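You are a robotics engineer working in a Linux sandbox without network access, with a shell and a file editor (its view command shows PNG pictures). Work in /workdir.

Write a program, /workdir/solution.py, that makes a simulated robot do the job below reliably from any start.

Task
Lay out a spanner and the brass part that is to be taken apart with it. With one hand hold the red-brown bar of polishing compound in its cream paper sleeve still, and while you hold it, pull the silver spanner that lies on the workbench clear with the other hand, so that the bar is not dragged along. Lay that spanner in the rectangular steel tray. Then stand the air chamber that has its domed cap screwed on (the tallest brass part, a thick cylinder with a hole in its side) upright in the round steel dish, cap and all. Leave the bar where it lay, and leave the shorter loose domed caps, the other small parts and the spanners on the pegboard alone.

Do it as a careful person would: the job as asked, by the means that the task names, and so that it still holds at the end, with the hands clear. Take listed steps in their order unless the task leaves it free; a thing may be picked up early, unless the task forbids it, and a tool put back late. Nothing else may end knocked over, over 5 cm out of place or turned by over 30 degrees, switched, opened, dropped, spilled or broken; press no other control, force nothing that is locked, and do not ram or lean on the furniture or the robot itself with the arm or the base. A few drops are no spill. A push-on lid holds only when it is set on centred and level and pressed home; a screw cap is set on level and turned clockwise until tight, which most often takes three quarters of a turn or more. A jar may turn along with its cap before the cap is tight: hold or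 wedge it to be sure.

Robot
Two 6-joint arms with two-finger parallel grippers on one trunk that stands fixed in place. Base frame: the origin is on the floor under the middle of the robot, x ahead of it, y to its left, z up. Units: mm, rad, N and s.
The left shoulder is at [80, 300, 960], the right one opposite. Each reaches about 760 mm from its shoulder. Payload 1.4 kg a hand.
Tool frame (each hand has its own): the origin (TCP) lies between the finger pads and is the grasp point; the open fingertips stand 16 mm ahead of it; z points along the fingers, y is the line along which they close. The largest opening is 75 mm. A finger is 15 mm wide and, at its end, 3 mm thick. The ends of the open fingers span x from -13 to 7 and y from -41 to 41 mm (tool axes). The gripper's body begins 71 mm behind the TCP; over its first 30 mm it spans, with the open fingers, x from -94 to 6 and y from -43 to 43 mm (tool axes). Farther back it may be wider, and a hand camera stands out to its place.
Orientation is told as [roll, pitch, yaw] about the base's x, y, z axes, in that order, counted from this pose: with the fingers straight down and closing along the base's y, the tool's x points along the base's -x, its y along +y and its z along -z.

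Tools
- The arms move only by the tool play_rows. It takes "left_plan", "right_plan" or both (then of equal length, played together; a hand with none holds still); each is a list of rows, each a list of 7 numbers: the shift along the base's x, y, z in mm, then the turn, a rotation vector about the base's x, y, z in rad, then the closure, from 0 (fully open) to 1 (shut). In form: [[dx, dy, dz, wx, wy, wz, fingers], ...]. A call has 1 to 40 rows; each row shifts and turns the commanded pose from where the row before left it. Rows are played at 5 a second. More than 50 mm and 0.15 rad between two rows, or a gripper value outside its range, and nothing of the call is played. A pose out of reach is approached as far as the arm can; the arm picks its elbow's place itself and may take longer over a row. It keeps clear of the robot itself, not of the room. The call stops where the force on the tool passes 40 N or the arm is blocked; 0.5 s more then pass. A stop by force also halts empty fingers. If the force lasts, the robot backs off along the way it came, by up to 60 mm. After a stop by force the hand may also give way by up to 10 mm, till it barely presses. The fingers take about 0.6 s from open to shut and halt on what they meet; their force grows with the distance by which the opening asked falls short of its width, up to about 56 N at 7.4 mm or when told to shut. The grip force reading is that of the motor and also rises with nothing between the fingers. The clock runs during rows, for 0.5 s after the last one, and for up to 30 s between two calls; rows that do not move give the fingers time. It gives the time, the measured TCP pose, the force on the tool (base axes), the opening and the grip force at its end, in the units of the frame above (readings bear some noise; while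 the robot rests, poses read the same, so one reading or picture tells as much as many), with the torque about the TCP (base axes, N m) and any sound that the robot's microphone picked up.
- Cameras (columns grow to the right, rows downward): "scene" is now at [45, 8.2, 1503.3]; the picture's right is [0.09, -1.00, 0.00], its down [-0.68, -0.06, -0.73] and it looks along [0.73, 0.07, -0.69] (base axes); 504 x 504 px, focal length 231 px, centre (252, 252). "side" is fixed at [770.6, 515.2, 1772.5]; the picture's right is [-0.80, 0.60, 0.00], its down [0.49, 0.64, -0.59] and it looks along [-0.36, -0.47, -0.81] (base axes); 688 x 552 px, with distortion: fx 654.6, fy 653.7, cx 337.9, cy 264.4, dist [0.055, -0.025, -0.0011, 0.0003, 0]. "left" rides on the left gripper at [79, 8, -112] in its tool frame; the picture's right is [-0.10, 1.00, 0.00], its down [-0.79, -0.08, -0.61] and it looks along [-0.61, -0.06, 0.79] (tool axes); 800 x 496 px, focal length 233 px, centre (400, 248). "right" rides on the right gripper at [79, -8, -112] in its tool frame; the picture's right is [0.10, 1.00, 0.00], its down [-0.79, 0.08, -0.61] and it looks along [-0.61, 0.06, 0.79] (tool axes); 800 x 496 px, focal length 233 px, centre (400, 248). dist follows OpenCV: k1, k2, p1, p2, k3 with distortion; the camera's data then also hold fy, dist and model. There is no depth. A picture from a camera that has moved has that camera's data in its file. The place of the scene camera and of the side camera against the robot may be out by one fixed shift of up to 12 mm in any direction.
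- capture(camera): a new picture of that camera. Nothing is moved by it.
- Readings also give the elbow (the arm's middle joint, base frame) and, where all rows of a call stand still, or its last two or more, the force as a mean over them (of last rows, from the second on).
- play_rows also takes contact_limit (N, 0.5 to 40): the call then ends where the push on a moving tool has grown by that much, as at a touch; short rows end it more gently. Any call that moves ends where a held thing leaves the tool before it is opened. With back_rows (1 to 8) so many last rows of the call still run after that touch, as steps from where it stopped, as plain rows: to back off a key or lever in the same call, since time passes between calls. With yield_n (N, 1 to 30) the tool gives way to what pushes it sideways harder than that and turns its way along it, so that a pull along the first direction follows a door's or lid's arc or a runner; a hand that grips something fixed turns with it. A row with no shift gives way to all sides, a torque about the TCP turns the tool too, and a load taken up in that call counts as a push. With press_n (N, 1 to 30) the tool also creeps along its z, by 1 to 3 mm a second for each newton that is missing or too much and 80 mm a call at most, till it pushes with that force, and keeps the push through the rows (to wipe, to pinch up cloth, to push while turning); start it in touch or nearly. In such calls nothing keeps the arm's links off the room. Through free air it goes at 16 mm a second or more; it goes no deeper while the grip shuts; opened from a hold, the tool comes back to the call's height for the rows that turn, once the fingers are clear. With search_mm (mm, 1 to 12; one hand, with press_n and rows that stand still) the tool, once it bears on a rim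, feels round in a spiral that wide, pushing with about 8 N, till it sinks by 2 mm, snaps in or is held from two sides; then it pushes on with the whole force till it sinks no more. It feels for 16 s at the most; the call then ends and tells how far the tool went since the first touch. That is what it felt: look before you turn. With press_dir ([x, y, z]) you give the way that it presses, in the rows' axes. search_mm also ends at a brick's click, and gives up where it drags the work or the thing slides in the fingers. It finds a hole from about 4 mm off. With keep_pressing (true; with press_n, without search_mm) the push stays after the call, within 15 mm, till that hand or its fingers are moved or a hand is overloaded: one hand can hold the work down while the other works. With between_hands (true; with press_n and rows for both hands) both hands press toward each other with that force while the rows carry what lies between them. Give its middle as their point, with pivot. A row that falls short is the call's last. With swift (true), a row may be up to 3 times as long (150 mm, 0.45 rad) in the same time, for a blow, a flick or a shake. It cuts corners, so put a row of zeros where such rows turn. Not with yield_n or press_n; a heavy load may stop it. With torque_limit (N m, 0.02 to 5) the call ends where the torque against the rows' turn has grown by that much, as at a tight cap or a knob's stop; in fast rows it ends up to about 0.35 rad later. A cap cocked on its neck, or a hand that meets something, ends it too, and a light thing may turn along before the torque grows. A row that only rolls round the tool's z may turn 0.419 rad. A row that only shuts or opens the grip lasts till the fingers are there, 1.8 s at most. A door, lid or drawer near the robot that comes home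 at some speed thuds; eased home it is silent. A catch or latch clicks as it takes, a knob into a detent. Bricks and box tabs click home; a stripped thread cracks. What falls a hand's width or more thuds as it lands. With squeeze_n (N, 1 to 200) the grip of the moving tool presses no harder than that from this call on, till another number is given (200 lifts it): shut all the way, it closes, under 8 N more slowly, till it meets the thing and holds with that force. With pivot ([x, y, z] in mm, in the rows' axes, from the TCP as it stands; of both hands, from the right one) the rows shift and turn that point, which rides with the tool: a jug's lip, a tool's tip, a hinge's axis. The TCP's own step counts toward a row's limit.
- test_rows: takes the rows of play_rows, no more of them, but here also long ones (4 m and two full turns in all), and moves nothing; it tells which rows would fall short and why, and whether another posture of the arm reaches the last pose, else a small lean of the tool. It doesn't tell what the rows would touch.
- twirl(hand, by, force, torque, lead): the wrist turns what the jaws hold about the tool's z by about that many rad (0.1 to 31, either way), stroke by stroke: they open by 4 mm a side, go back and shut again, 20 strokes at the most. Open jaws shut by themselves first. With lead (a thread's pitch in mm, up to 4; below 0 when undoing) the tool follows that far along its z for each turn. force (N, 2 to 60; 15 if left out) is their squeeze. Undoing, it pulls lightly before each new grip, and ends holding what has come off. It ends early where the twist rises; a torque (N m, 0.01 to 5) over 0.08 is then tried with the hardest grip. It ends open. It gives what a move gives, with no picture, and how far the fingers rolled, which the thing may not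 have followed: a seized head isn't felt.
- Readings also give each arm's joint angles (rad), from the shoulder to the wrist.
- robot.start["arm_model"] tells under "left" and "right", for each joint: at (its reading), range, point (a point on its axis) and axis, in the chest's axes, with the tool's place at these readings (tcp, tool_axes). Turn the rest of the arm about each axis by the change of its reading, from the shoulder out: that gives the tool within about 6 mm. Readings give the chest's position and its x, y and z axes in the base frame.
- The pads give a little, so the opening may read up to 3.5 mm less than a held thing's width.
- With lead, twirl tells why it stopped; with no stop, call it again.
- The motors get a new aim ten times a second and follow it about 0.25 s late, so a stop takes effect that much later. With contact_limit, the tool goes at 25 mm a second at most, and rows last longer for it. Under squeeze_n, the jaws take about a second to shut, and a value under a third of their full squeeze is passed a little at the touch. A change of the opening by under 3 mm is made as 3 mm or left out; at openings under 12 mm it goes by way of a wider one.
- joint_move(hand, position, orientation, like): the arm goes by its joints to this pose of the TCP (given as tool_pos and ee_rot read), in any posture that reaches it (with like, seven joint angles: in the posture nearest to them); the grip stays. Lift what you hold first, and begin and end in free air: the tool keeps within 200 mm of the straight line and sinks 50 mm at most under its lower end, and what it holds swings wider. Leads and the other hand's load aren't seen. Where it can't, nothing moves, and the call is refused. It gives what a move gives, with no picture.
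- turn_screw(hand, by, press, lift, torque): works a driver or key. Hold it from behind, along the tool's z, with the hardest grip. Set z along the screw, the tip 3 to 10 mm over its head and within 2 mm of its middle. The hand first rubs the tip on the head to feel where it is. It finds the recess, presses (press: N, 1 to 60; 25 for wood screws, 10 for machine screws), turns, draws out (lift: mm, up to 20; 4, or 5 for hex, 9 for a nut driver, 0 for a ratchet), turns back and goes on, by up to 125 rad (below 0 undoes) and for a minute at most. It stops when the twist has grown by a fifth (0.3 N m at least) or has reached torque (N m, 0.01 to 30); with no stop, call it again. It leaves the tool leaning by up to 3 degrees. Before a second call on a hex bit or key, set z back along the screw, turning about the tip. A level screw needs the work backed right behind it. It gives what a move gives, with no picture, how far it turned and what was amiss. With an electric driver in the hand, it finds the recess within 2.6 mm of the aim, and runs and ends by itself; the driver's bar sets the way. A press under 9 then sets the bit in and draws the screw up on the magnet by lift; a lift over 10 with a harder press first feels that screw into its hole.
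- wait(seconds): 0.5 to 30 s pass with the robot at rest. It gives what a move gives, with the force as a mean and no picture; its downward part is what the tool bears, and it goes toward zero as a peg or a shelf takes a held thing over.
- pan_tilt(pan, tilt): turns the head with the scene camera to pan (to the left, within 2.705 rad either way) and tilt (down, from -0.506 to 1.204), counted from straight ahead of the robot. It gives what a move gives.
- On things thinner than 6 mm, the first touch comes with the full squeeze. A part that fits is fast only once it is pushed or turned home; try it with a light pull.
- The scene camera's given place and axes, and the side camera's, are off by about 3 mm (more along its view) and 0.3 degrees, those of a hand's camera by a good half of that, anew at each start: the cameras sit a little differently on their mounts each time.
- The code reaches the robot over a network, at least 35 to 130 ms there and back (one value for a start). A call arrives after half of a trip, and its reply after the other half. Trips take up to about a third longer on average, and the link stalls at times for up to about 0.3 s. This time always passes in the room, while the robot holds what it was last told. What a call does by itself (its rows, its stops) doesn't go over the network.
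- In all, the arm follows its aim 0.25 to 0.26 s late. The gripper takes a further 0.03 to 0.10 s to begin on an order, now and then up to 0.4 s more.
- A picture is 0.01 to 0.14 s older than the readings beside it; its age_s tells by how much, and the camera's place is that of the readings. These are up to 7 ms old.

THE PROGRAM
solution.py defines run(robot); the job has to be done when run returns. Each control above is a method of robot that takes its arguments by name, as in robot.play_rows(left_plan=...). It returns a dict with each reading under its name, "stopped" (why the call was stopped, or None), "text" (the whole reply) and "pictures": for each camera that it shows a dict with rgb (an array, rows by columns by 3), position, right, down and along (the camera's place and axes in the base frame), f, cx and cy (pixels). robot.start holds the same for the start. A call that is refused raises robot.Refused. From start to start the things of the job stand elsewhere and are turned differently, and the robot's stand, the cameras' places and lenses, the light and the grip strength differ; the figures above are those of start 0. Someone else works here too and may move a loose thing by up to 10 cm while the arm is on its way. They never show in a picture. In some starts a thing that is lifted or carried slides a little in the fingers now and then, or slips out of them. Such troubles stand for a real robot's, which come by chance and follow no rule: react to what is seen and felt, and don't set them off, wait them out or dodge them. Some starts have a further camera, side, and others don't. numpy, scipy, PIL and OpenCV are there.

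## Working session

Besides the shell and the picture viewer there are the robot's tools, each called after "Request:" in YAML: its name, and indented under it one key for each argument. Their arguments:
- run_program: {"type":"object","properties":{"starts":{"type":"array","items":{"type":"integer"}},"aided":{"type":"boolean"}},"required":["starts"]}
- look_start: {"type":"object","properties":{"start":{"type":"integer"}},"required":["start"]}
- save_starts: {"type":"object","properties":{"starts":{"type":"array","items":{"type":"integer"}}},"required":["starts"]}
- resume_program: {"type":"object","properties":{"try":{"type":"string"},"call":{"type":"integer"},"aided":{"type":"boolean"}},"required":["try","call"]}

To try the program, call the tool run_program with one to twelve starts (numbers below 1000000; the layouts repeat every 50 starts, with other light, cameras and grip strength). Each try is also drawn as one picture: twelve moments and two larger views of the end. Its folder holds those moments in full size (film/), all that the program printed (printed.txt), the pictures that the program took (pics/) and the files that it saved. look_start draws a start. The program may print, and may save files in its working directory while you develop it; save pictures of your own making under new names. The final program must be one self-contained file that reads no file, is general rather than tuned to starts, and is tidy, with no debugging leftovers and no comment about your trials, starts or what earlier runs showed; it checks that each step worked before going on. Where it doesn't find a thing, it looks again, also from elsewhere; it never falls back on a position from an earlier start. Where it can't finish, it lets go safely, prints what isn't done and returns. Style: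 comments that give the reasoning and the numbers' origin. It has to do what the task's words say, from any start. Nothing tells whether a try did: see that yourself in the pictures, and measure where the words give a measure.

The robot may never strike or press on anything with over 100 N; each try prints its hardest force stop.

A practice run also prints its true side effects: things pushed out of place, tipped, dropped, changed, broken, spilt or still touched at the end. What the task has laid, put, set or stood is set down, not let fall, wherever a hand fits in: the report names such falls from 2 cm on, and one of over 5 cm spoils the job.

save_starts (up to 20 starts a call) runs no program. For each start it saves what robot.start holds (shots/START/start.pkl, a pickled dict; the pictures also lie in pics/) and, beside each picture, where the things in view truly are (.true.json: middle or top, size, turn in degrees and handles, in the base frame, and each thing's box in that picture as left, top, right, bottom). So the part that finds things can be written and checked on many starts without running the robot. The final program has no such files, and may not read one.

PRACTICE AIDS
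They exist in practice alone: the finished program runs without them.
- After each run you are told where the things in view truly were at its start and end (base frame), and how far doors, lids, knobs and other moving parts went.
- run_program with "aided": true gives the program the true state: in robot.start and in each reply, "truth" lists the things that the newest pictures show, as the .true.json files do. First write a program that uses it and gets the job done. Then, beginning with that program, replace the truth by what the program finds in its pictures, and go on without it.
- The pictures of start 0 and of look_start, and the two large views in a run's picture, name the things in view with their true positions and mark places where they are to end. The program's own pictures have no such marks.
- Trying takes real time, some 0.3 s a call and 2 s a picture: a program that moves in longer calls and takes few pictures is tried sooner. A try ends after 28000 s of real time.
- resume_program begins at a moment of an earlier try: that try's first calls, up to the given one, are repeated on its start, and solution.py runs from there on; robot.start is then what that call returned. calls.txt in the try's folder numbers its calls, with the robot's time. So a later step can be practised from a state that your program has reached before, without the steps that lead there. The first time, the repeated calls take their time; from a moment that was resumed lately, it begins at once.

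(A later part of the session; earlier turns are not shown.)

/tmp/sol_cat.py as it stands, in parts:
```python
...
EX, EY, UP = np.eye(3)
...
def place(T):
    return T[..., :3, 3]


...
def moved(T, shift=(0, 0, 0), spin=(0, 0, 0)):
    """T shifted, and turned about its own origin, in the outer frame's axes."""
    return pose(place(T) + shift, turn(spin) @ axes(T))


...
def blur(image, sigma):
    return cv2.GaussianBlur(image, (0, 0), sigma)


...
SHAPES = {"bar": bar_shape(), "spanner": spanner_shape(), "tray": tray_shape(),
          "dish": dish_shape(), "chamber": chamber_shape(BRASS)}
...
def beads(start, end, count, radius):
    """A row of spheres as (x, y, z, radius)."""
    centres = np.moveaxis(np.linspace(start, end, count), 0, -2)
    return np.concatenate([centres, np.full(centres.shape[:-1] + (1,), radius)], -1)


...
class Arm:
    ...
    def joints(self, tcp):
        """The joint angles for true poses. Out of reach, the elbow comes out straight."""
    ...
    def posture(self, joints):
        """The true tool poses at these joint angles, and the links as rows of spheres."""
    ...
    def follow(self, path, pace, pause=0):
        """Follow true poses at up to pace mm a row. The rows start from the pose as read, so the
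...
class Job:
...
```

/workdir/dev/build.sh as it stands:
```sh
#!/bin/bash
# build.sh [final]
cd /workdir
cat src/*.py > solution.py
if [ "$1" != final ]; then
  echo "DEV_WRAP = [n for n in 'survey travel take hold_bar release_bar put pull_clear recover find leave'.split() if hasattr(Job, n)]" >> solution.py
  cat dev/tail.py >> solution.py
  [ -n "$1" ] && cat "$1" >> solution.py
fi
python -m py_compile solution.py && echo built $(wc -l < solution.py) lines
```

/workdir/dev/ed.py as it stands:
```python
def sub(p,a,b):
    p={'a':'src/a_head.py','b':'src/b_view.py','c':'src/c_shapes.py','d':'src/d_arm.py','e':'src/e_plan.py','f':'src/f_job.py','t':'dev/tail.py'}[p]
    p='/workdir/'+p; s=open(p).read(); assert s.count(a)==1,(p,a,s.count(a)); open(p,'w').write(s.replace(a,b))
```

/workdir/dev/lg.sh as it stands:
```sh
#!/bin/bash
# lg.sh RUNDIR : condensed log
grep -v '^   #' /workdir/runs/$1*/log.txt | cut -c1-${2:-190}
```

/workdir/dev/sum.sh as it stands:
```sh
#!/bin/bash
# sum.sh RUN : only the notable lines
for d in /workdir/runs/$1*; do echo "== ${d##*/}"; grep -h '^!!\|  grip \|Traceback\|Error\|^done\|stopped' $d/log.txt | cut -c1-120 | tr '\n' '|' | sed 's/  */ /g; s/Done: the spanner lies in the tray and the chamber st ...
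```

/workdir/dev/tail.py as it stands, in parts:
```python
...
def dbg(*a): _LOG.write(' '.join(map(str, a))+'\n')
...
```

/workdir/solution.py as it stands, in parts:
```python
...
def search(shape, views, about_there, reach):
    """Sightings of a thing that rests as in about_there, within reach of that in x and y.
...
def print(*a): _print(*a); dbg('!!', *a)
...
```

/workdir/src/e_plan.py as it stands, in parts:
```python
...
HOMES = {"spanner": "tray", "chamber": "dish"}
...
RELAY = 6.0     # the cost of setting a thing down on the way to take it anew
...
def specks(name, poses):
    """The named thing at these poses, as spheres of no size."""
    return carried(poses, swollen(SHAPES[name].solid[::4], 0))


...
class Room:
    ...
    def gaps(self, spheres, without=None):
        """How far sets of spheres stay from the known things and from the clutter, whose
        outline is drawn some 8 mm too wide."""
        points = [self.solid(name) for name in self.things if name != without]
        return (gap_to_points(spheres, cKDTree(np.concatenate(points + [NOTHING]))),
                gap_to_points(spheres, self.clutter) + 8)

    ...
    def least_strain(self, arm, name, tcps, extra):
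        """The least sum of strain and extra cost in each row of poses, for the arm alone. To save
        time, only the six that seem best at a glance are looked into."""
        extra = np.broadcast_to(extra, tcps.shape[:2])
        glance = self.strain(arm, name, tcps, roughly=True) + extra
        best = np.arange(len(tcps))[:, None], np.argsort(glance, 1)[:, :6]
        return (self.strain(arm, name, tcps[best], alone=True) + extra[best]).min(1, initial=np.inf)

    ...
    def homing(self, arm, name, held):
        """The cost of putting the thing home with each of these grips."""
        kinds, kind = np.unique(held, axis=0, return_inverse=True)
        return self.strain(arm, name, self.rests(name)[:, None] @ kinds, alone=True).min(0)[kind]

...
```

```bash
cd /workdir; dev/sum.sh 023; awk '/take right spanner|take left spanner/{f=1} f' runs/023_start29/log.txt | cut -c1-175 | head -95
```

```text
== 023_start200
 grip u24 z26 yaw-0 tilt-18 pitch30| grip u4 z17 yaw-164 tilt6 pitch48| grip u6 z27 yaw30 tilt0 pitch40|!! OK.|done 347s 362MB gaps {'arm': (6, 28)}|
== 023_start201
 grip u0 z17 yaw180 tilt0 pitch20| grip u4 z17 yaw-0 tilt0 pitch16| grip u4 z28 yaw45 tilt0 pitch30| #90 l n13 d[-105.1 181.6 19.9] -> [486.5 334.8 969.8] F[-4.4 -0.4 -2.6] op0.0 g35 stopped in row 8 (left hand): th|!! Trying again: the chamber has slipped out.| grip u5 z69 yaw180 tilt0 pitch-50|!! Trying again: the chamber has moved.| grip u6 z25 yaw-15 tilt0 pitch100| #128 l n6 d[ 0. 0. 55.2] -> [536.3 311. 944.7] F[-4.3 -0.8 -0.7] op0.0 g40 stopped in row 6 (left hand): the held|!! Trying again: the chamber has slipped out.| grip u11 z27 yaw-0 tilt0 pitch120| grip u5 z60 yaw15 tilt0 pitch70|!! OK.|done 710s 535MB gaps {'bar': (6, 188)}|
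== 023_start202
 grip u-24 z29 yaw-0 tilt24 pitch20| grip u4 z17 yaw-0 tilt0 pitch24| grip u5 z28 yaw-0 tilt0 pitch30|!! OK.|done 314s 352MB gaps {}|
== 023_start212
 grip u-48 z20 yaw-0 tilt-6 pitch40| grip u4 z17 yaw-0 tilt0 pitch40| grip u4 z17 yaw180 tilt0 pitch40| grip u7 z27 yaw-0 tilt0 pitch40|!! OK.|done 462s 365MB gaps {'tray': (4, 26)}|
== 023_start217
 grip u0 z17 yaw180 tilt0 pitch40| grip u4 z17 yaw180 tilt0 pitch32| grip u4 z17 yaw-0 tilt0 pitch32| grip u5 z28 yaw-0 tilt0 pitch30|!! OK.|done 460s 512MB gaps {}|
== 023_start29
 grip u0 z21 yaw-0 tilt6 pitch30| grip u4 z17 yaw-0 tilt0 pitch40|!! Trying again: the fingers missed the spanner.| grip u4 z17 yaw-0 tilt0 pitch40|!! Trying again: the spanner has not come to rest.| grip u7 z27 yaw15 tilt0 pitch40|!! OK.|done 455s 374MB gaps {}|
 118s take right spanner 2389
  grip u4 z17 yaw-0 tilt0 pitch40
   #25 r n8 d[0. 0. 0.] {'squeeze_n': 200}-> [ 427.9 -304.1 1099.5] F[-3.5  0.5 -3.5] op47.9 g0  
 121s travel right [576.3 -87.2 948.4]
   #26 r n10 d[ 140.4  223.5 -154.2] -> [570.6 -84.  948. ] F[-11.9  -4.2  -3.2] op47.9 g0  
  view #27 r m0.72 [10.7 -4.9  1.2] [-0.7 -1.3  0. ]
  look spanner [592.8 -68.9 880. ] y49 t0 edge 0.46 col 0.72 free 1.00 true [581. -66. 884.] y49 t1
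   #28 r n4 d[ -0.3   6.5 -19.6] -> [573.1 -75.8 930.9] F[-0.3 -0.4  1. ] op47.9 g0  
   #29 r n3 d[ -0.3   1.1 -12.8] -> [572.6 -74.9 919.3] F[-1.5 -0.9  0.4] op47.9 g0  
  descended to +25.2 (until 24), off line 0.2
  view #30 r m0.71 [10.4 -5.1  0.9] [-0.7 -1.5  0. ]
  look spanner [593.  -69.3 880. ] y49 t0 edge 0.47 col 0.68 free 1.00 true [581. -66. 884.] y49 t1
   #31 r n3 d[  3.2   3.  -11.7] -> [574.3 -71.7 905.5] F[-11.4  -3.5  -2.7] op47.9 g0  
   #32 r n2 d[ 3.1  1.6 -4.6] -> [576.5 -70.5 899.9] F[-6.6 -3.3 -0.6] op47.9 g0  
   #33 r n2 d[ 2.2  1.9 -4.3] -> [580.2 -67.4 900.9] F[-1.7 -0.8  1.7] op47.9 g0  
  descended to +4.1 (until -12), off line 3.6
   #34 r n11 d[0. 0. 0.] {'squeeze_n': 40}-> [581.1 -67.  899.4] F[ 1.2 -0.2  1.9] op0.0 g10  
!! Trying again: the fingers missed the spanner.
 147s recover spanner the fingers missed t
   #35 r n12 d[0. 0. 0.] {'squeeze_n': 200}-> [580.9 -67.7 896.5] F[-1.3 -0.6  1. ] op47.9 g0  
   #36 r n6 d[-12.8 -14.1  51.6] -> [565.5 -79.2 931.7] F[ 1.2  1.1 -1.9] op47.9 g0  
   #37 r n3 d[ 2.6 -2.6 16.4] -> [567.1 -81.  949.6] F[ 1.4  0.7 -1.7] op47.9 g0  
 156s find 
 156s travel right [ 430. -300. 1100.]
   #39 r n10 d[-147.5 -213.9  149.5] -> [ 424.6 -294.4 1105.8] F[ 6.4 -0.5  5. ] op47.9 g0  
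  view #41 r m0.79 [ 8.2 -4.6  3.4] [-0.2 -1.7  0.6]
  found spanner [592.7 -68.1 880. ] y49 t0 edge 0.48 score 0.42 true [581. -66. 884.] y49 t1
  found tray [ 482.8 -296.1  880. ] y1 t0 edge 0.61 score 0.61 true [ 473. -291.  891.] y1 t0
  MISSING dish [506.4 350.9 880. ] y0 t0 edge 0.00 score 0.00 true [495. 348. 901.] y5 t0
  MISSING chamber [611.9 241.2 880. ] y0 t0 edge 0.11 score 0.11 true [600. 240. 901.] y-90 t0
 177s take right spanner 2389
  grip u4 z17 yaw-0 tilt0 pitch40
   #42 r n4 d[0. 0. 0.] {'squeeze_n': 200}-> [ 424.7 -294.3 1105.8] F[ 2.5 -0.6  2.9] op47.9 g0  
 187s travel right [576.5 -86.9 948.4]
   #43 r n10 d[ 143.5  212.  -160.8] -> [562.1 -88.1 949.8] F[-6.3 -2.3 -1.7] op47.9 g0  
  view #44 r m0.72 [10.  -5.9  1.5] [-0.6 -1.3  0.3]
  look spanner [592.8 -69.5 880. ] y49 t0 edge 0.46 col 0.75 free 1.00 true [581. -66. 884.] y49 t1
   #45 r n4 d[  7.7   9.6 -16.8] -> [573.3 -77.8 938.7] F[-0.4 -1.3  0.6] op47.9 g0  
   #46 r n4 d[  0.    3.4 -20.4] -> [573.9 -73.6 916.5] F[-4.5 -1.5 -1.2] op47.9 g0  
  descended to +22.5 (until 24), off line 0.3
  view #47 r m0.72 [11.  -4.6  0.3] [-0.7 -1.5 -0.1]
  look spanner [593.2 -68.9 880. ] y49 t0 edge 0.47 col 0.64 free 1.00 true [581. -66. 884.] y49 t1
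   #48 r n3 d[  1.9   2.  -10.2] -> [577.6 -71.4 909.6] F[1.3 0.2 1.9] op47.9 g0  
   #49 r n2 d[-0.9  0.8 -7. ] -> [575.1 -70.1 900.3] F[-7.4 -3.2 -0.7] op47.9 g0  
   #50 r n2 d[ 3.2  1.3 -4.2] -> [576.1 -69.4 894.7] F[-6.5 -2.8 -0.5] op47.9 g0  
   #51 r n2 d[ 3.4  2.1 -3.9] -> [580.  -67.5 893.6] F[-6.3 -3.1  0.4] op47.9 g0  
   #52 r n2 d[ 0.1  0.8 -5.1] -> [581.9 -66.5 893.5] F[-1.5 -1.4  1.5] op47.9 g0  
  descended to -4.2 (until -12), off line 3.2
   #53 r n11 d[0. 0. 0.] {'squeeze_n': 40}-> [581.9 -66.  893.3] F[-4.5 -1.7  1.9] op12.6 g35  
  gripped 12.6
 223s pull_clear right
   #55 r n3 d[ 0.  0. 12.] -> [579.  -66.6 896. ] F[-6.1 -3.1 -0.9] op12.6 g35  
   #56 r n2 d[2.9 0.6 9.3] -> [579.8 -66.6 898.2] F[ 0.7 -0.3 -1.1] op12.6 g35  
   #57 r n2 d[2.1 0.6 7.1] -> [582.  -66.2 899.5] F[ 2.1 -0.2 -0.8] op12.6 g35  
   #58 r n4 d[ 11.5 -27.7   0. ] -> [595.1 -92.6 906.9] F[-3.6  0.2 -1.6] op12.6 g35  
   #59 r n4 d[ 0.   0.  32.8] -> [594.4 -92.7 935.7] F[ 0.7 -0.2 -1.5] op12.6 g35  
 234s put right
  view #60 r m0.70 [ 9.6 -2.6  0.7] [-0.7 -1.3  0.3] load spanner [603.6 -95.  923.9] y49 t0 sc 0.39 slip [ 0.6  0.6 -1.9] 1 true [593. -90. 926.] y49 t0
 236s travel right [ 483.1 -296.5  946.5]
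   #61 r n11 d[-120.9 -201.2   10.1] -> [ 475.8 -292.6  946.5] F[7.6 0.7 1.2] op12.6 g35  
  view #62 r m0.58 [ 9.6 -6.2  1.6] [-0.3 -1.9  0.3] load spanner [ 485.4 -298.7  934.6] y30 t1 sc 0.45 slip [ 1.3 -0.  -1.1] 1 true [ 474. -291.  937.] y32 t1
  look tray [ 484.  -297.8  880. ] y1 t0 edge 0.61 col 1.00 free 0.68 true [ 473. -291.  891.] y1 t0
   #63 r n4 d[ -1.4   1.  -20. ] -> [ 472.3 -291.9  930.5] F[ 2.  -0.1  0.1] op12.6 g35  
   #64 r n2 d[ 2.1  0.3 -4.6] -> [ 472.6 -291.9  926.8] F[-3.1  0.1 -0.6] op12.6 g35  
  descended to +30.9 (until 30), off line 1.8
  view #65 r m0.56 [ 9.1 -7.6  1.4] [-0.3 -1.7  0.2] load spanner [ 480.6 -299.5  915.2] y32 t1 sc 0.48 slip [ 1.6  0.6 -2. ] 1 true [ 471. -292.  918.] y32 t0
  look tray [ 484.2 -297.4  880. ] y1 t0 edge 0.58 col 1.00 free 0.83 true [ 473. -291.  891.] y1 t0
   #66 r n2 d[2.8 1.6 0. ] -> [ 473.3 -291.4  925.3] F[-3.4 -0.4 -1.1] op12.6 g35  
   #67 r n2 d[2.2 1.2 0. ] -> [ 477.1 -289.1  926.8] F[-1.5 -0.9 -0.3] op12.6 g36  
   #68 r n3 d[ -1.   -0.8 -15.6] -> [ 478.3 -289.1  914.6] F[ 1.6 -0.4  1. ] op12.6 g36  
   #69 r n2 d[-2.2 -0.8 -9.5] -> [ 480.  -289.6  908.8] F[ 0.1 -0.9  2.4] op12.6 g36  
   #70 r n2 d[-3.9 -0.3 -6.6] -> [ 479.6 -290.   905.2] F[-0.7  0.3  3.1] op12.6 g35  
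   #71 r n2 d[-3.5  0.1 -5. ] -> [ 479.5 -290.   905.1] F[0.4 0.1 3.9] op12.6 g35  
   #72 r n2 d[ 0.  0. -5.] -> [ 481.5 -289.6  904.6] F[-0.5 -1.   5.9] op12.6 g35  
   #73 r n2 d[ 0.  0. -5.] -> [ 483.7 -289.1  904.1] F[-0.3 -0.5  7.8] op12.6 g36  
   #74 r n2 d[ 0.  0. -5.] -> [ 487.8 -289.   904.2] F[-1.7 -0.4  8.3] op12.6 g35  
  descended to +8.6 (until -15), off line 11.8
  view #75 r m0.56 [ 7.9 -7.   2.9] [-0.4 -2.   0.3] load spanner [ 493.6 -297.6  893.2] y32 t4 sc 0.24 slip [ 4.   0.3 -3.3] 1 true [ 487. -289.  897.] y32 t7
!! Trying again: the spanner has not come to rest.
 270s recover spanner the spanner has not 
   #76 r n5 d[ 0.  0. 37.] -> [ 468.  -289.2  903. ] F[ 0.9  0.4 -3.7] op12.6 g36  
   #77 r n5 d[19.8  0.2 38.2] -> [ 485.9 -290.2  939.1] F[-0.1  0.6 -3.4] op12.6 g36  
 278s find 
  view #80 r m0.60 [ 9.5 -5.9  0.9] [-0.4 -1.8 -0.2] load spanner [ 496.  -295.6  926.2] y31 t7 sc 0.53 slip [ 1.3  0.5 -0.7] -3 true [ 485. -290.  930.] y32 t8
  found tray [ 480.  -294.8  880. ] y1 t0 edge 0.54 score 0.41 true [ 470. -290.  891.] y2 t0
  MISSING dish [506.4 350.9 880. ] y0 t0 edge 0.06 score 0.05 true [495. 348. 901.] y5 t0
  found chamber [618.  245.3 880. ] y0 t0 edge 0.28 score 0.21 true [600. 240. 901.] y-90 t0
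 286s put right
  view #81 r m0.60 [ 9.4 -6.5  1. ] [-0.3 -1.8 -0.1] load spanner [ 496.  -296.1  926.2] y31 t7 sc 0.53 slip [ 1.3  0.5 -0.6] -3 true [ 485. -290.  930.] y32 t8
 293s travel right [ 480.3 -295.6  947.9]
   #82 r n10 d[-15.    1.1   7.8] -> [ 472.3 -289.6  957. ] F[-0.4 -0.5  0.8] op12.6 g35  
  view #83 r m0.82 [ 9.3 -5.3  0.4] [-0.  -1.5  0.2] load spanner [ 480.9 -294.5  943.6] y-28 t1 sc 0.53 slip [ 1.5  0.2 -0.9] -3 true [ 471. -290.  947.] y-27 t3
  look tray [ 481.5 -294.5  880. ] y1 t0 edge 0.67 col 1.00 free 0.69 true [ 470. -290.  891.] y2 t0
   #84 r n4 d[  0.6  -0.2 -20. ] -> [ 474.6 -289.3  942.1] F[ 0.8 -0.1  0.8] op12.6 g36  
   #85 r n3 d[ -1.7  -0.5 -14.7] -> [ 473.2 -288.8  927.9] F[-0.1  1.1  1.4] op12.6 g36  
```

```bash
cd /workdir; dev/build.sh final; cat dev/x_1.py | head -20; python - <<'E'
import ast,re,collections
src=open('solution.py').read(); t=ast.parse(src)
defs=collections.Counter(); uses=collections.Counter()
for n in ast.walk(t):
    if isinstance(n,(ast.FunctionDef,ast.ClassDef)): defs[n.name]+=1
    if isinstance(n,ast.Name): (defs if isinstance(n.ctx,ast.Store) else uses)[n.id]+=1
    if isinstance(n,ast.Attribute): (defs if isinstance(n.ctx,ast.Store) else uses)[n.attr]+=1
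    if isinstance(n,ast.alias): defs[n.asname or n.name]+=1
print('unused:',[d for d in defs if not uses[d]])
for f in ast.walk(t):
    if isinstance(f,ast.FunctionDef):
        st={n.id for n in ast.walk(f) if isinstance(n,ast.Name) and isinstance(n.ctx,ast.Store)}|{a.arg for a in f.args.args}
        ld={n.id for n in ast.walk(f) if isinstance(n,ast.Name) and isinstance(n.ctx,ast.Load)}
        u=st-ld-{'_','self'}
        if u: print(f.name,u)
for i,l in enumerate(src.splitlines(),1):
    if len(l)>100: print(i,len(l),l.strip()[:70])
print([ (i,l.strip()[:80]) for i,l in enumerate(src.splitlines(),1) if re.search(r'#.*\b(start|run|trial|tried|debug|test)s?\b',l,re.I)])
E
```

```text
built 1657 lines

# experiment: chamber step only
_bh = Job.bring_home
def _bh2(job, name):
    if name == 'spanner': job.pulled = True; return
    _bh(job, name)
Job.bring_home = _bh2
DROP_WHAT, DROP_COUNT, DROP_SHARE = 'chamber', 2, (.2, 1.05)
_RNG = np.random.default_rng(); _DROPS = [0]; _ARMED = [False]
_play0 = Arm.play
def _play1(arm, steps, closures=None, **o):
    if _ARMED[0] and arm.load == DROP_WHAT and closures is None and len(steps) >= 3:
        _ARMED[0] = False; _DROPS[0] += 1
        k = max(int(_RNG.uniform(*DROP_SHARE)*len(steps)), 1); steps = np.pad(steps, ((0, 3), (0, 0)))[:k+2]
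        dbg('  DROP at row', k); load, arm.load = arm.load, None
        _play0(arm, steps, [1]*k+[1-(arm.opening+14)/75]*2); arm.load = load
        return _play0(arm, np.zeros((5, 6)), [1]*5)
    _play0(arm, steps, closures, **o)
Arm.play = _play1
_put0 = Job.put
unused: ['run', '_']
facing {'eye'}
259 102 view.ground = (blur(colour, sigma) + 0.01 * overall) / (blur(weight, s
716 101 camera = [beads((5, 0, -113), (60, 0, -113), 4, 11), beads((88, -7, -1
1108 102 again = self.least_strain(arm, name, spots[:, None] @ grips.poses[best
1435 101 arm.follow(arm.posture(np.linspace(*arm.joints(np.array([arm.tcp, asid
1601 101 # A grip for which no room is found even with the fingers at their nar
[(312, '# Gauss-Newton, tied weakly to the start so that a narrow view cannot wander off'), (723, '# Lengths and joint ranges as in robot.start["arm_model"]. The angles are counte'), (1335, '# Glints run along both things and make false peaks, so several are climbed.'), (1432, '# The hands may start as low as the bench top, just before its edge.')]
```

```bash
cd /workdir; dev/lg.sh 023_start201 160 | awk '/take left chamber/{f=1} f' | grep -v 'found bar\|found tray\|travel\|release_bar' | head -70
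```

```text
 291s take left chamber 104
  grip u4 z28 yaw45 tilt0 pitch30
  view #75 l m0.82 [12.6  5.  -4.7] [-3.2  2.4  2.7]
  look chamber [562.8 237.1 880. ] y0 t0 edge 0.50 col 0.82 free 1.00 true [550. 240. 901.] y-90 t0
  descended to +23.6 (until 24), off line 0.4
  view #82 l m0.61 [13.1  1.8 -4.8] [-3.1  2.4  2.6]
  look chamber [562.3 236.8 880. ] y0 t0 edge 0.51 col 0.57 free 1.00 true [550. 240. 901.] y-90 t0
  descended to -3.1 (until 0), off line 1.6
  gripped 29.7
 314s put left
  view #89 l m0.71 [13.6  2.2 -5. ] [-3.   2.4  2.8] load chamber [556.3 235.5 934.1] y-97 t1 sc 0.35 slip [ 2.   1.  -4.3] -2 true [546. 241. 952.] y-90 t1
!! Trying again: the chamber has slipped out.
 322s recover chamber the chamber has slip
 329s find 
  view #95 l m0.77 [ 8.3 -1.  -5.7] [-4.   3.5  2.7]
  view #96 r m0.80 [ 8.9 -7.1 -1.6] [0.6 2.6 1.1]
  found dish [451.7 420.5 880. ] y0 t0 edge 0.51 score 0.44 true [439. 421. 901.] y-98 t0
  found chamber [596.6 335.1 895. ] y-152 t90 edge 0.40 score 0.28 true [533. 311. 895.] y-62 t90
 357s take left chamber 3141
  grip u5 z69 yaw180 tilt0 pitch-50
  view #99 l m0.81 [14.7  1.8 -8.8] [-3.7  2.8  1.6]
  look chamber [597.6 337.1 895. ] y-149 t90 edge 0.39 col 0.74 free 1.00 true [533. 311. 895.] y-62 t90
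  descended to +23.1 (until 24), off line 0.7
  view #105 l m0.46 [16.6  1.2 -9.2] [-3.8  2.5  0.5]
  look chamber [527.7 299.3 895. ] y28 t90 edge 0.43 col 0.00 free 1.00 true [533. 311. 895.] y-62 t90
!! Trying again: the chamber has moved.
 380s recover chamber the chamber has move
 385s find 
  view #111 l m0.79 [ 8.  -2.5 -6.2] [-4.   3.4  2.4]
  view #112 r m0.79 [ 8.8 -7.1 -1.6] [0.6 2.6 1.1]
  found dish [451.9 417.7 880. ] y0 t0 edge 0.50 score 0.44 true [439. 421. 901.] y-98 t0
  found chamber [526.5 299.5 895. ] y26 t90 edge 0.47 score 0.26 true [533. 311. 895.] y-62 t90
 413s take left chamber 1387
  grip u6 z25 yaw-15 tilt0 pitch100
  view #115 l m0.78 [12.9 -3.3 -0.6] [-4.   3.8  3.2]
  look chamber [527.3 298.6 895. ] y27 t90 edge 0.45 col 0.36 free 1.00 true [533. 311. 895.] y-62 t90
  descended to +25.0 (until 24), off line 0.7
  view #121 l m0.76 [14.  -0.9 -0.8] [-4.   3.8  3.5]
  look chamber [528.2 298.8 895. ] y28 t90 edge 0.37 col 0.09 free 1.00 true [533. 311. 895.] y-62 t90
  descended to +3.2 (until 0), off line 0.5
  gripped 30.0
!! Trying again: the chamber has slipped out.
 457s recover chamber the chamber has slip
 463s find 
  view #133 l m0.78 [ 8.4 -1.  -5.5] [-3.9  3.4  2.9]
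  view #134 r m0.81 [ 9.1 -7.2 -1.6] [0.7 2.7 1.1]
  found dish [449.8 420.  880. ] y0 t0 edge 0.53 score 0.47 true [439. 421. 901.] y-98 t0
  found chamber [577.8 162.8 895. ] y26 t90 edge 0.38 score 0.20 true [585. 176. 895.] y116 t90
 486s take left chamber 26
  grip u11 z27 yaw-0 tilt0 pitch120
  view #137 l m0.84 [13.7  5.4 -6. ] [-3.2  2.6  2.5]
  look chamber [579.8 162.5 895. ] y26 t90 edge 0.44 col 0.27 free 0.98 true [585. 176. 895.] y116 t90
  descended to +22.2 (until 24), off line 1.7
  view #142 l m0.81 [14.2  2.4 -7.4] [-3.1  2.8  2.5]
  look chamber [583.5 163.7 895. ] y27 t90 edge 0.35 col 0.10 free 0.95 true [585. 176. 895.] y116 t90
  descended to +3.6 (until 0), off line 0.3
  gripped 30.4
 532s put left
  view #155 l m0.84 [13.   5.7 -7.8] [-3.3  2.9  2.5] load chamber [580.5 168.8 945.9] y26 t90 sc 0.42 slip [2.6 1.3 0.5] -0 true [585. 179. 945.] y117 t90
  view #157 l m0.69 [ 7.  -1.6 -0.3] [-2.9  4.9  3.7] load chamber [435.4 269.3 971.4] y-89 t90 sc 0.49 slip [10.2  1.  -7.6] -0 true [423. 244. 969.] y2 t91
  descended to +41.3 (until 40), off line 0.8
  view #161 l m0.68 [ 7.6 -2.  -2.1] [-2.9  4.8  3.6] load chamber [438.1 267.5 933.5] y-90 t90 sc 0.49 slip [ 9.8  1.  -7. ] 0 true [425. 243. 932.] y0 t90
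  descended to +0.9 (until -15), off line 0.8
  view #168 l m0.53 [ 8.6  0.1 -0.2] [-2.8  4.7  3.4] load chamber [438.4 269.8 897.4] y-90 t90 sc 0.48 slip [ 9.9  1.  -6.9] 0 true [425. 244. 895.] y0 t90
  view #173 l m0.58 [ 9.2 -3.8 -2.7] [-3.2  4.7  3.7]
  look chamber [437.5 261.6 894.5] y-89 t90 edge 0.40 col 0.64 free 1.00 true [423. 244. 895.] y0 t90
 611s take left chamber 2834
  grip u5 z60 yaw15 tilt0 pitch70
  view #177 l m0.73 [ 8.5  8.1 -5.2] [-1.4  2.7  3.9]
  look chamber [433.3 261.6 894.5] y-88 t90 edge 0.33 col 0.82 free 1.00 true [423. 244. 895.] y0 t90
```

```bash
cd /workdir/dev; cat > /tmp/e.py <<'E'
from ed import sub
sub('b', """        sigma = 35 / self.CELL
        view.ground = (blur(colour, sigma) + 0.01 * overall) / (blur(weight, sigma)[..., None] + 0.01)
""", """        colour, weight = blur(colour, 35 / self.CELL), blur(weight, 35 / self.CELL)[..., None]
        view.ground = (colour + 0.01 * overall) / (weight + 0.01)
""")
sub('d', """    camera = [beads((5, 0, -113), (60, 0, -113), 4, 11), beads((88, -7, -113), (88, 7, -113), 2, 19)]
    return fingers + [np.concatenate(body + [motor]), np.concatenate(camera)]
""", """    bracket = beads((5, 0, -113), (60, 0, -113), 4, 11)
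    camera = beads((88, -7, -113), (88, 7, -113), 2, 19)
    return fingers + [np.concatenate(body + [motor]), np.concatenate([bracket, camera])]
""")
sub('e', """                again = self.least_strain(arm, name, spots[:, None] @ grips.poses[best], homing[best])
                onward = np.minimum(onward, RELAY + again)
""", """                tcps = spots[:, None] @ grips.poses[best]
                onward = np.minimum(onward, RELAY + self.least_strain(arm, name, tcps, homing[best]))
""")
sub('e', """                onward = np.minimum(onward, RELAY + self.least_strain(arm, name, tcps, homing[best]))
""", """                again = self.least_strain(arm, name, tcps, homing[best])
                onward = np.minimum(onward, RELAY + again)
""")
sub('f', """            arm.follow(arm.posture(np.linspace(*arm.joints(np.array([arm.tcp, aside])), 300))[0], 40)
""", """            ends = arm.joints(np.array([arm.tcp, aside]))
            arm.follow(arm.posture(np.linspace(*ends, 300))[0], 40)
""")
sub('f', """            # A grip for which no room is found even with the fingers at their narrowest is given up.
""", """            # A load for which no room is found even with the fingers at their narrowest is put down.
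""")
sub('f', """            # A load for which no room is found even with the fingers at their narrowest is put down.
""", """            # A grip is given up if no room is found even with the fingers at their narrowest.
""")
E
python /tmp/e.py 2>&1 || (cp /tmp/e.py e_tmp.py && python e_tmp.py; rm e_tmp.py)
cat > x_moved.py <<'E'

# experiment: each thing is believed to be 50-100 mm from where it is, once, when the arm sets out for it
_RNG = np.random.default_rng(); _SHIFTED = set(); _REAL = {}
def _shift(job, name):
    if name in _SHIFTED or _RNG.uniform() < .4: _SHIFTED.add(name); return
    _SHIFTED.add(name); T = job.things[name]
    for _ in range(200):
        a = _RNG.uniform(0, 2*np.pi); d = _RNG.uniform(45, 100)
        N = moved(T, (d*np.cos(a), d*np.sin(a), 0), _RNG.uniform(-.4, .4)*UP*(SHAPES[name].period > 0))
        s = specks(name, N)
        if min(job.room.gaps(s, name)) > 25 and s[:, 0].min() > job.room.front_edge and N[0, 3] < max(T[0, 3], 560):
            job.things[name] = N; dbg('!! BELIEF', name, place(N)-place(T)); return
_hb = Job.hold_bar
def _hb2(job): _shift(job, 'bar'); _hb(job)
Job.hold_bar = _hb2
_fe = Job.fetch
def _fe2(job, name): _shift(job, name); return _fe(job, name)
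Job.fetch = _fe2
_pu = Job.put
def _pu2(job, arm): _shift(job, HOMES[arm.load]); _pu(job, arm)
Job.put = _pu2
E
cd ..; dev/build.sh dev/x_moved.py; awk 'length>100' src/*.py
```

```text
Traceback (most recent call last):
  File "/tmp/e.py", line 1, in <module>
    from ed import sub
ModuleNotFoundError: No module named 'ed'
built 1799 lines
```

Request:
run_program:
  starts: [203,204,205,206,207,208]
  aided: true

```text
start 203: the program ran to its end; ended at 265 s after 144 calls; force stops 0; side effects: none; picture: runs/024_start203/film.png
truly, at the start (base frame, mm): bar of polishing compound middle [497.0, 98.0, 893.0], turned -137.0 degrees; 13 mm spanner middle [465.0, -43.0, 884.0], turned -163.0 degrees; parts tray top [425.0, -311.0, 884.0], turned -105.0 degrees; air chamber middle [550.0, 190.0, 901.0], turned -90.0 degrees; dish top [549.0, 389.0, 894.0], turned -72.0 degrees; steel parts tray middle [425.0, -311.0, 891.0], turned -105.0 degrees; steel parts dish middle [549.0, 389.0, 901.0], turned -72.0 degrees; domed cap middle [550.0, 190.0, 942.0], turned -90.0 degrees; threaded pipe nipple middle [638.0, 248.0, 886.0], turned -77.0 degrees; threaded pipe nipple middle [643.0, 236.0, 886.0], turned -77.0 degrees; threaded pipe nipple middle [649.0, 224.0, 886.0], turned -77.0 degrees; threaded pipe nipple middle [652.0, 210.0, 886.0], turned -81.0 degrees; threaded pipe nipple middle [653.0, 197.0, 886.0], turned -81.0 degrees; tin of wax middle [630.0, -470.0, 891.0], turned -90.0 degrees; lid of the wax tin middle [630.0, -470.0, 900.0], turned -90.0 degrees; vent button middle [670.0, -335.0, 912.0], slid to -0.0 (shut 0.0, open 4.0)
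truly, at the end (base frame, mm): bar of polishing compound middle [499.0, 97.0, 893.0], turned -136.0 degrees; 13 mm spanner middle [424.0, -310.0, 888.0], turned 104.0 degrees; parts tray top [425.0, -310.0, 884.0], turned -105.0 degrees; air chamber middle [551.0, 391.0, 915.0], turned -66.0 degrees; dish top [549.0, 389.0, 894.0], turned -72.0 degrees; domed cap middle [551.0, 391.0, 956.0], turned -66.0 degrees; steel parts tray middle [425.0, -310.0, 891.0], turned -105.0 degrees; steel parts dish middle [549.0, 389.0, 901.0], turned -72.0 degrees; clamp ram middle [690.0, -280.0, 1050.0], slid to 0.0 (shut 0.0, open 32.0); hand pump middle [680.0, -380.0, 1003.0], slid to -0.0 (shut 0.0, open 40.0); clamp lever middle [710.0, -258.0, 1090.0], turned to 0.0 degrees (shut 0.0, open 90.0); sealing pad middle [690.0, -280.0, 983.0], slid to -0.0 (shut 0.0, open 13.0); threaded pipe nipple middle [638.0, 248.0, 886.0], turned -77.0 degrees; threaded pipe nipple middle [643.0, 236.0, 886.0], turned -77.0 degrees; vent button middle [670.0, -335.0, 912.0], slid to -0.0 (shut 0.0, open 4.0); threaded pipe nipple middle [649.0, 224.0, 886.0], turned -77.0 degrees
truly, parts that move: vent button slides from 0 (shut) to 4 (open) mm: -0 at the start, -0 to -0 on the way, -0 at the end; sealing pad slides from 0 (shut) to 13 (open) mm: -0 at the start, -0 to -0 on the way, -0 at the end; hand pump slides from 0 (shut) to 40 (open) mm: -0 at the start, -0 to -0 on the way, -0 at the end; clamp ram slides from 0 (shut) to 32 (open) mm: 0 at the start, 0 to 0 on the way, 0 at the end; clamp lever turns from 0 (shut) to 90 (open) degrees: 0 at the start, 0 to 0 on the way, 0 at the end; cleaner timer turns from 0 (shut) to 270 (open) degrees: 0 at the start, 0 to 0 on the way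, 0 at the end
Trying again: the bar has moved.
Trying again: the spanner is nowhere to be seen.
Trying again: the spanner has moved.
Trying again: the tray has moved.
Trying again: the dish has moved.
Done: the spanner lies in the tray and the chamber stands in the dish.

start 204: the program ran to its end; ended at 520 s after 160 calls; force stops 0; side effects: none; picture: runs/024_start204/film.png
truly, at the start (base frame, mm): bar of polishing compound middle [515.0, 117.0, 893.0], turned 11.0 degrees; 13 mm spanner middle [399.0, -21.0, 884.0], turned -84.0 degrees; parts tray top [506.0, -273.0, 884.0], turned 89.0 degrees; air chamber middle [500.0, 240.0, 901.0], turned -90.0 degrees; dish top [421.0, 482.0, 894.0], turned -127.0 degrees; domed cap middle [500.0, 240.0, 942.0], turned -90.0 degrees; steel parts dish middle [421.0, 482.0, 901.0], turned -127.0 degrees; threaded pipe nipple middle [588.0, 298.0, 886.0], turned -77.0 degrees; threaded pipe nipple middle [593.0, 286.0, 886.0], turned -77.0 degrees; threaded pipe nipple middle [599.0, 274.0, 886.0], turned -77.0 degrees; brass tube brush middle [460.0, -689.0, 887.0], turned -98.0 degrees; threaded pipe nipple middle [602.0, 260.0, 886.0], turned -81.0 degrees; threaded pipe nipple middle [603.0, 247.0, 886.0], turned -81.0 degrees; threaded pipe nipple middle [609.0, 235.0, 886.0], turned -79.0 degrees; threaded pipe nipple middle [610.0, 222.0, 886.0], turned -80.0 degrees; threaded pipe nipple middle [612.0, 209.0, 886.0], turned -79.0 degrees
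truly, at the end (base frame, mm): bar of polishing compound middle [515.0, 117.0, 893.0], turned 11.0 degrees; 13 mm spanner middle [399.0, -21.0, 884.0], turned -84.0 degrees; parts tray top [506.0, -273.0, 884.0], turned 89.0 degrees; air chamber middle [500.0, 240.0, 901.0], turned -90.0 degrees; dish top [421.0, 482.0, 894.0], turned -127.0 degrees; domed cap middle [500.0, 240.0, 942.0], turned -90.0 degrees; hand pump middle [630.0, -330.0, 1003.0], slid to -0.0 (shut 0.0, open 40.0); clamp ram middle [640.0, -230.0, 1050.0], slid to 0.0 (shut 0.0, open 32.0); steel parts tray middle [506.0, -273.0, 891.0], turned 89.0 degrees; clamp lever middle [660.0, -208.0, 1090.0], turned to 0.0 degrees (shut 0.0, open 90.0); sealing pad middle [640.0, -230.0, 983.0], slid to -0.0 (shut 0.0, open 13.0); threaded pipe nipple middle [588.0, 298.0, 886.0], turned -77.0 degrees; threaded pipe nipple middle [593.0, 286.0, 886.0], turned -77.0 degrees; threaded pipe nipple middle [599.0, 274.0, 886.0], turned -77.0 degrees; vent button middle [620.0, -285.0, 912.0], slid to -0.0 (shut 0.0, open 4.0); threaded pipe nipple middle [602.0, 260.0, 886.0], turned -81.0 degrees
truly, parts that move: bristles of the tube brush slides from 0 (shut) to 3 (open) mm: -0 at the start, -0 to -0 on the way, -0 at the end; hand pump slides from 0 (shut) to 40 (open) mm: -0 at the start, -0 to -0 on the way, -0 at the end; vent button slides from 0 (shut) to 4 (open) mm: -0 at the start, -0 to -0 on the way, -0 at the end; clamp ram slides from 0 (shut) to 32 (open) mm: 0 at the start, 0 to 0 on the way, 0 at the end; clamp lever turns from 0 (shut) to 90 (open) degrees: 0 at the start, 0 to 0 on the way, 0 at the end; sealing pad slides from 0 (shut) to 13 (open) mm: -0 at the start, -0 to -0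 on the way, -0 at the end; brass wire wheel turns from 0 (shut) to 360 (open) degrees: 0 at the start, 0 to 0 on the way, 0 at the end
Trying again: the bar has moved.
Trying again: the spanner is nowhere to be seen.
Trying again: the spanner is nowhere to be seen.
Trying again: the spanner is nowhere to be seen.
Trying again: the spanner is nowhere to be seen.
Trying again: the spanner is nowhere to be seen.
Trying again: the spanner is nowhere to be seen.
Trying again: the spanner is nowhere to be seen.
Trying again: the spanner is nowhere to be seen.
Trying again: the spanner is nowhere to be seen.
Trying again: the spanner is nowhere to be seen.
Trying again: the spanner is nowhere to be seen.
Not done, as the spanner is nowhere to be seen: the spanner is not in the tray and the chamber is not in the dish.

start 205: the program ran to its end; ended at 228 s after 141 calls; force stops 0; side effects: none; picture: runs/024_start205/film.png
truly, at the start (base frame, mm): bar of polishing compound middle [552.0, 99.0, 893.0], turned -62.0 degrees; 13 mm spanner middle [426.0, 71.0, 884.0], turned 73.0 degrees; parts tray top [430.0, -122.0, 884.0], turned 7.0 degrees; air chamber middle [550.0, 190.0, 901.0], turned -90.0 degrees; dish top [495.0, 343.0, 894.0], turned -85.0 degrees; steel parts dish middle [495.0, 343.0, 901.0], turned -85.0 degrees; steel parts tray middle [430.0, -122.0, 891.0], turned 7.0 degrees; domed cap middle [550.0, 190.0, 942.0], turned -90.0 degrees; threaded pipe nipple middle [638.0, 248.0, 886.0], turned -77.0 degrees; threaded pipe nipple middle [643.0, 236.0, 886.0], turned -77.0 degrees; threaded pipe nipple middle [649.0, 224.0, 886.0], turned -77.0 degrees; threaded pipe nipple middle [652.0, 210.0, 886.0], turned -81.0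 degrees; threaded pipe nipple middle [653.0, 197.0, 886.0], turned -81.0 degrees; tin of wax middle [630.0, -470.0, 891.0], turned -90.0 degrees; lid of the wax tin middle [630.0, -470.0, 900.0], turned -90.0 degrees; vent button middle [670.0, -335.0, 912.0], slid to -0.0 (shut 0.0, open 4.0)
truly, at the end (base frame, mm): bar of polishing compound middle [551.0, 93.0, 893.0], turned -62.0 degrees; 13 mm spanner middle [432.0, -123.0, 888.0], turned -25.0 degrees; parts tray top [430.0, -124.0, 884.0], turned 6.0 degrees; air chamber middle [500.0, 345.0, 915.0], turned -75.0 degrees; dish top [495.0, 343.0, 894.0], turned -85.0 degrees; domed cap middle [500.0, 345.0, 956.0], turned -75.0 degrees; steel parts dish middle [495.0, 343.0, 901.0], turned -85.0 degrees; clamp ram middle [690.0, -280.0, 1050.0], slid to 0.0 (shut 0.0, open 32.0); clamp lever middle [710.0, -258.0, 1090.0], turned to 0.0 degrees (shut 0.0, open 90.0); hand pump middle [680.0, -380.0, 1003.0], slid to -0.0 (shut 0.0, open 40.0); steel parts tray middle [430.0, -124.0, 891.0], turned 6.0 degrees; sealing pad middle [690.0, -280.0, 983.0], slid to -0.0 (shut 0.0, open 13.0); threaded pipe nipple middle [638.0, 248.0, 886.0], turned -77.0 degrees; threaded pipe nipple middle [643.0, 236.0, 886.0], turned -77.0 degrees; threaded pipe nipple middle [649.0, 224.0, 886.0], turned -77.0 degrees; vent button middle [670.0, -335.0, 912.0], slid to -0.0 (shut 0.0, open 4.0)
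truly, parts that move: vent button slides from 0 (shut) to 4 (open) mm: -0 at the start, -0 to -0 on the way, -0 at the end; parts scale tare button slides from 0 (shut) to 2 (open) mm: -0 at the start, -0 to -0 on the way, -0 at the end; sealing pad slides from 0 (shut) to 13 (open) mm: -0 at the start, -0 to -0 on the way, -0 at the end; hand pump slides from 0 (shut) to 40 (open) mm: -0 at the start, -0 to -0 on the way, -0 at the end; clamp ram slides from 0 (shut) to 32 (open) mm: 0 at the start, 0 to 0 on the way, 0 at the end; clamp lever turns from 0 (shut) to 90 (open) degrees: 0 at the start, 0 to 0 on the way, 0 at the end
Trying again: the bar has moved.
Trying again: the chamber has moved.
Trying again: the dish has moved.
Done: the spanner lies in the tray and the chamber stands in the dish.

start 206: the program ran to its end; ended at 205 s after 129 calls; force stops 0; side effects: none; picture: runs/024_start206/film.png
truly, at the start (base frame, mm): bar of polishing compound middle [536.0, 119.0, 893.0], turned -167.0 degrees; 13 mm spanner middle [600.0, -175.0, 884.0], turned 172.0 degrees; parts tray top [452.0, -328.0, 884.0], turned -95.0 degrees; air chamber middle [600.0, 190.0, 901.0], turned -90.0 degrees; dish top [473.0, 355.0, 894.0], turned -123.0 degrees; steel parts tray middle [452.0, -328.0, 891.0], turned -95.0 degrees; steel parts dish middle [473.0, 355.0, 901.0], turned -123.0 degrees; domed cap middle [600.0, 190.0, 942.0], turned -90.0 degrees; threaded pipe nipple middle [688.0, 248.0, 886.0], turned -77.0 degrees; threaded pipe nipple middle [693.0, 236.0, 886.0], turned -77.0 degrees; threaded pipe nipple middle [699.0, 224.0, 886.0], turned -77.0 degrees; threaded pipe nipple middle [702.0, 210.0, 886.0], turned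 -81.0 degrees; threaded pipe nipple middle [703.0, 197.0, 886.0], turned -81.0 degrees; tin of wax middle [680.0, -470.0, 891.0], turned -90.0 degrees; lid of the wax tin middle [680.0, -470.0, 900.0], turned -90.0 degrees; vent button middle [720.0, -335.0, 912.0], slid to -0.0 (shut 0.0, open 4.0)
truly, at the end (base frame, mm): bar of polishing compound middle [537.0, 117.0, 893.0], turned -167.0 degrees; 13 mm spanner middle [451.0, -328.0, 888.0], turned 115.0 degrees; parts tray top [452.0, -328.0, 884.0], turned -94.0 degrees; air chamber middle [484.0, 354.0, 915.0], turned -136.0 degrees; dish top [473.0, 355.0, 894.0], turned -123.0 degrees; domed cap middle [484.0, 354.0, 956.0], turned -136.0 degrees; steel parts tray middle [452.0, -328.0, 891.0], turned -94.0 degrees; steel parts dish middle [473.0, 355.0, 901.0], turned -123.0 degrees; clamp ram middle [740.0, -280.0, 1050.0], slid to 0.0 (shut 0.0, open 32.0); hand pump middle [730.0, -380.0, 1003.0], slid to -0.0 (shut 0.0, open 40.0); clamp lever middle [760.0, -258.0, 1090.0], turned to 0.0 degrees (shut 0.0, open 90.0); sealing pad middle [740.0, -280.0, 983.0], slid to -0.0 (shut 0.0, open 13.0); threaded pipe nipple middle [688.0, 248.0, 886.0], turned -77.0 degrees; vent button middle [720.0, -335.0, 912.0], slid to -0.0 (shut 0.0, open 4.0); threaded pipe nipple middle [693.0, 236.0, 886.0], turned -77.0 degrees; threaded pipe nipple middle [699.0, 224.0, 886.0], turned -77.0 degrees
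truly, parts that move: vent button slides from 0 (shut) to 4 (open) mm: -0 at the start, -0 to -0 on the way, -0 at the end; sealing pad slides from 0 (shut) to 13 (open) mm: -0 at the start, -0 to -0 on the way, -0 at the end; hand pump slides from 0 (shut) to 40 (open) mm: -0 at the start, -0 to -0 on the way, -0 at the end; clamp ram slides from 0 (shut) to 32 (open) mm: 0 at the start, 0 to 0 on the way, 0 at the end; clamp lever turns from 0 (shut) to 90 (open) degrees: 0 at the start, 0 to 0 on the way, 0 at the end
Trying again: the spanner has moved.
Trying again: the chamber has moved.
Trying again: the dish has moved.
Done: the spanner lies in the tray and the chamber stands in the dish.

start 207: the program ran to its end; ended at 208 s after 127 calls; force stops 0; side effects: none; picture: runs/024_start207/film.png
truly, at the start (base frame, mm): bar of polishing compound middle [407.0, 17.0, 893.0], turned -29.0 degrees; 13 mm spanner middle [467.0, -93.0, 884.0], turned -169.0 degrees; parts tray top [534.0, -305.0, 884.0], turned 75.0 degrees; air chamber middle [550.0, 140.0, 901.0], turned -90.0 degrees; dish top [488.0, 278.0, 894.0], turned -18.0 degrees; steel parts dish middle [488.0, 278.0, 901.0], turned -18.0 degrees; steel parts tray middle [534.0, -305.0, 891.0], turned 75.0 degrees; domed cap middle [550.0, 140.0, 942.0], turned -90.0 degrees; threaded pipe nipple middle [638.0, 198.0, 886.0], turned -77.0 degrees; threaded pipe nipple middle [643.0, 186.0, 886.0], turned -77.0 degrees; threaded pipe nipple middle [649.0, 174.0, 886.0], turned -77.0 degrees; threaded pipe nipple middle [652.0, 160.0, 886.0], turned -81.0 degrees; vent button middle [670.0, -385.0, 912.0], slid to -0.0 (shut 0.0, open 4.0); threaded pipe nipple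 middle [653.0, 147.0, 886.0], turned -81.0 degrees; threaded pipe nipple middle [679.0, 214.0, 886.0], turned -73.0 degrees; threaded pipe nipple middle [659.0, 135.0, 886.0], turned -79.0 degrees
truly, at the end (base frame, mm): bar of polishing compound middle [407.0, 16.0, 893.0], turned -29.0 degrees; 13 mm spanner middle [534.0, -308.0, 888.0], turned -135.0 degrees; parts tray top [533.0, -306.0, 884.0], turned 75.0 degrees; air chamber middle [491.0, 297.0, 915.0], turned 180.0 degrees; dish top [488.0, 278.0, 894.0], turned -18.0 degrees; domed cap middle [491.0, 297.0, 956.0], turned 180.0 degrees; steel parts dish middle [488.0, 278.0, 901.0], turned -18.0 degrees; steel parts tray middle [533.0, -306.0, 891.0], turned 75.0 degrees; clamp ram middle [690.0, -330.0, 1050.0], slid to 0.0 (shut 0.0, open 32.0); clamp lever middle [710.0, -308.0, 1090.0], turned to 0.0 degrees (shut 0.0, open 90.0); sealing pad middle [690.0, -330.0, 983.0], slid to -0.0 (shut 0.0, open 13.0); hand pump middle [680.0, -430.0, 1003.0], slid to -0.0 (shut 0.0, open 40.0); threaded pipe nipple middle [638.0, 198.0, 886.0], turned -77.0 degrees; vent button middle [670.0, -385.0, 912.0], slid to -0.0 (shut 0.0, open 4.0); threaded pipe nipple middle [643.0, 186.0, 886.0], turned -77.0 degrees; threaded pipe nipple middle [649.0, 174.0, 886.0], turned -77.0 degrees
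truly, parts that move: vent button slides from 0 (shut) to 4 (open) mm: -0 at the start, -0 to -0 on the way, -0 at the end; sealing pad slides from 0 (shut) to 13 (open) mm: -0 at the start, -0 to -0 on the way, -0 at the end; hand pump slides from 0 (shut) to 40 (open) mm: -0 at the start, -0 to -0 on the way, -0 at the end; clamp ram slides from 0 (shut) to 32 (open) mm: 0 at the start, 0 to 0 on the way, 0 at the end; clamp lever turns from 0 (shut) to 90 (open) degrees: 0 at the start, 0 to 0 on the way, 0 at the end; bristles of the tube brush slides from 0 (shut) to 3 (open) mm: -0 at the start, -0 to -0 on the way, -0 at the end; gauge needle turns from 0 (shut) to 275 (open) degrees: -0 at the start, -0 to -0 on the way, -0 at the end
Trying again: the bar has moved.
Trying again: the tray has moved.
Done: the spanner lies in the tray and the chamber stands in the dish.

start 208: the program ran to its end; ended at 210 s after 132 calls; force stops 0; side effects: none; picture: runs/024_start208/film.png
truly, at the start (base frame, mm): bar of polishing compound middle [594.0, -82.0, 893.0], turned 106.0 degrees; 13 mm spanner middle [411.0, -76.0, 884.0], turned -98.0 degrees; parts tray top [533.0, -304.0, 884.0], turned 88.0 degrees; air chamber middle [550.0, 140.0, 901.0], turned -90.0 degrees; dish top [438.0, 177.0, 894.0], turned 178.0 degrees; steel parts dish middle [438.0, 177.0, 901.0], turned 178.0 degrees; steel parts tray middle [533.0, -304.0, 891.0], turned 88.0 degrees; domed cap middle [550.0, 140.0, 942.0], turned -90.0 degrees; threaded pipe nipple middle [638.0, 198.0, 886.0], turned -77.0 degrees; threaded pipe nipple middle [643.0, 186.0, 886.0], turned -77.0 degrees; threaded pipe nipple middle [649.0, 174.0, 886.0], turned -77.0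 degrees; vent button middle [670.0, -385.0, 912.0], slid to -0.0 (shut 0.0, open 4.0); threaded pipe nipple middle [652.0, 160.0, 886.0], turned -81.0 degrees; threaded pipe nipple middle [653.0, 147.0, 886.0], turned -81.0 degrees; threaded pipe nipple middle [679.0, 214.0, 886.0], turned -73.0 degrees; threaded pipe nipple middle [659.0, 135.0, 886.0], turned -79.0 degrees
truly, at the end (base frame, mm): bar of polishing compound middle [595.0, -83.0, 893.0], turned 106.0 degrees; 13 mm spanner middle [532.0, -304.0, 888.0], turned -121.0 degrees; parts tray top [532.0, -303.0, 884.0], turned 88.0 degrees; air chamber middle [442.0, 175.0, 915.0], turned -120.0 degrees; dish top [438.0, 177.0, 894.0], turned 178.0 degrees; domed cap middle [442.0, 175.0, 956.0], turned -120.0 degrees; steel parts dish middle [438.0, 177.0, 901.0], turned 178.0 degrees; steel parts tray middle [532.0, -303.0, 891.0], turned 88.0 degrees; clamp ram middle [690.0, -330.0, 1050.0], slid to 0.0 (shut 0.0, open 32.0); clamp lever middle [710.0, -308.0, 1090.0], turned to 0.0 degrees (shut 0.0, open 90.0); sealing pad middle [690.0, -330.0, 983.0], slid to -0.0 (shut 0.0, open 13.0); hand pump middle [680.0, -430.0, 1003.0], slid to -0.0 (shut 0.0, open 40.0); threaded pipe nipple middle [638.0, 198.0, 886.0], turned -77.0 degrees; vent button middle [670.0, -385.0, 912.0], slid to -0.0 (shut 0.0, open 4.0); threaded pipe nipple middle [643.0, 186.0, 886.0], turned -77.0 degrees; threaded pipe nipple middle [649.0, 174.0, 886.0], turned -77.0 degrees
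truly, parts that move: vent button slides from 0 (shut) to 4 (open) mm: -0 at the start, -0 to -0 on the way, -0 at the end; sealing pad slides from 0 (shut) to 13 (open) mm: -0 at the start, -0 to -0 on the way, -0 at the end; hand pump slides from 0 (shut) to 40 (open) mm: -0 at the start, -0 to -0 on the way, -0 at the end; clamp ram slides from 0 (shut) to 32 (open) mm: 0 at the start, 0 to 0 on the way, 0 at the end; clamp lever turns from 0 (shut) to 90 (open) degrees: 0 at the start, 0 to 0 on the way, 0 at the end
Trying again: the tray has moved.
Trying again: the chamber has moved.
Trying again: the dish has moved.
Done: the spanner lies in the tray and the chamber stands in the dish.
```

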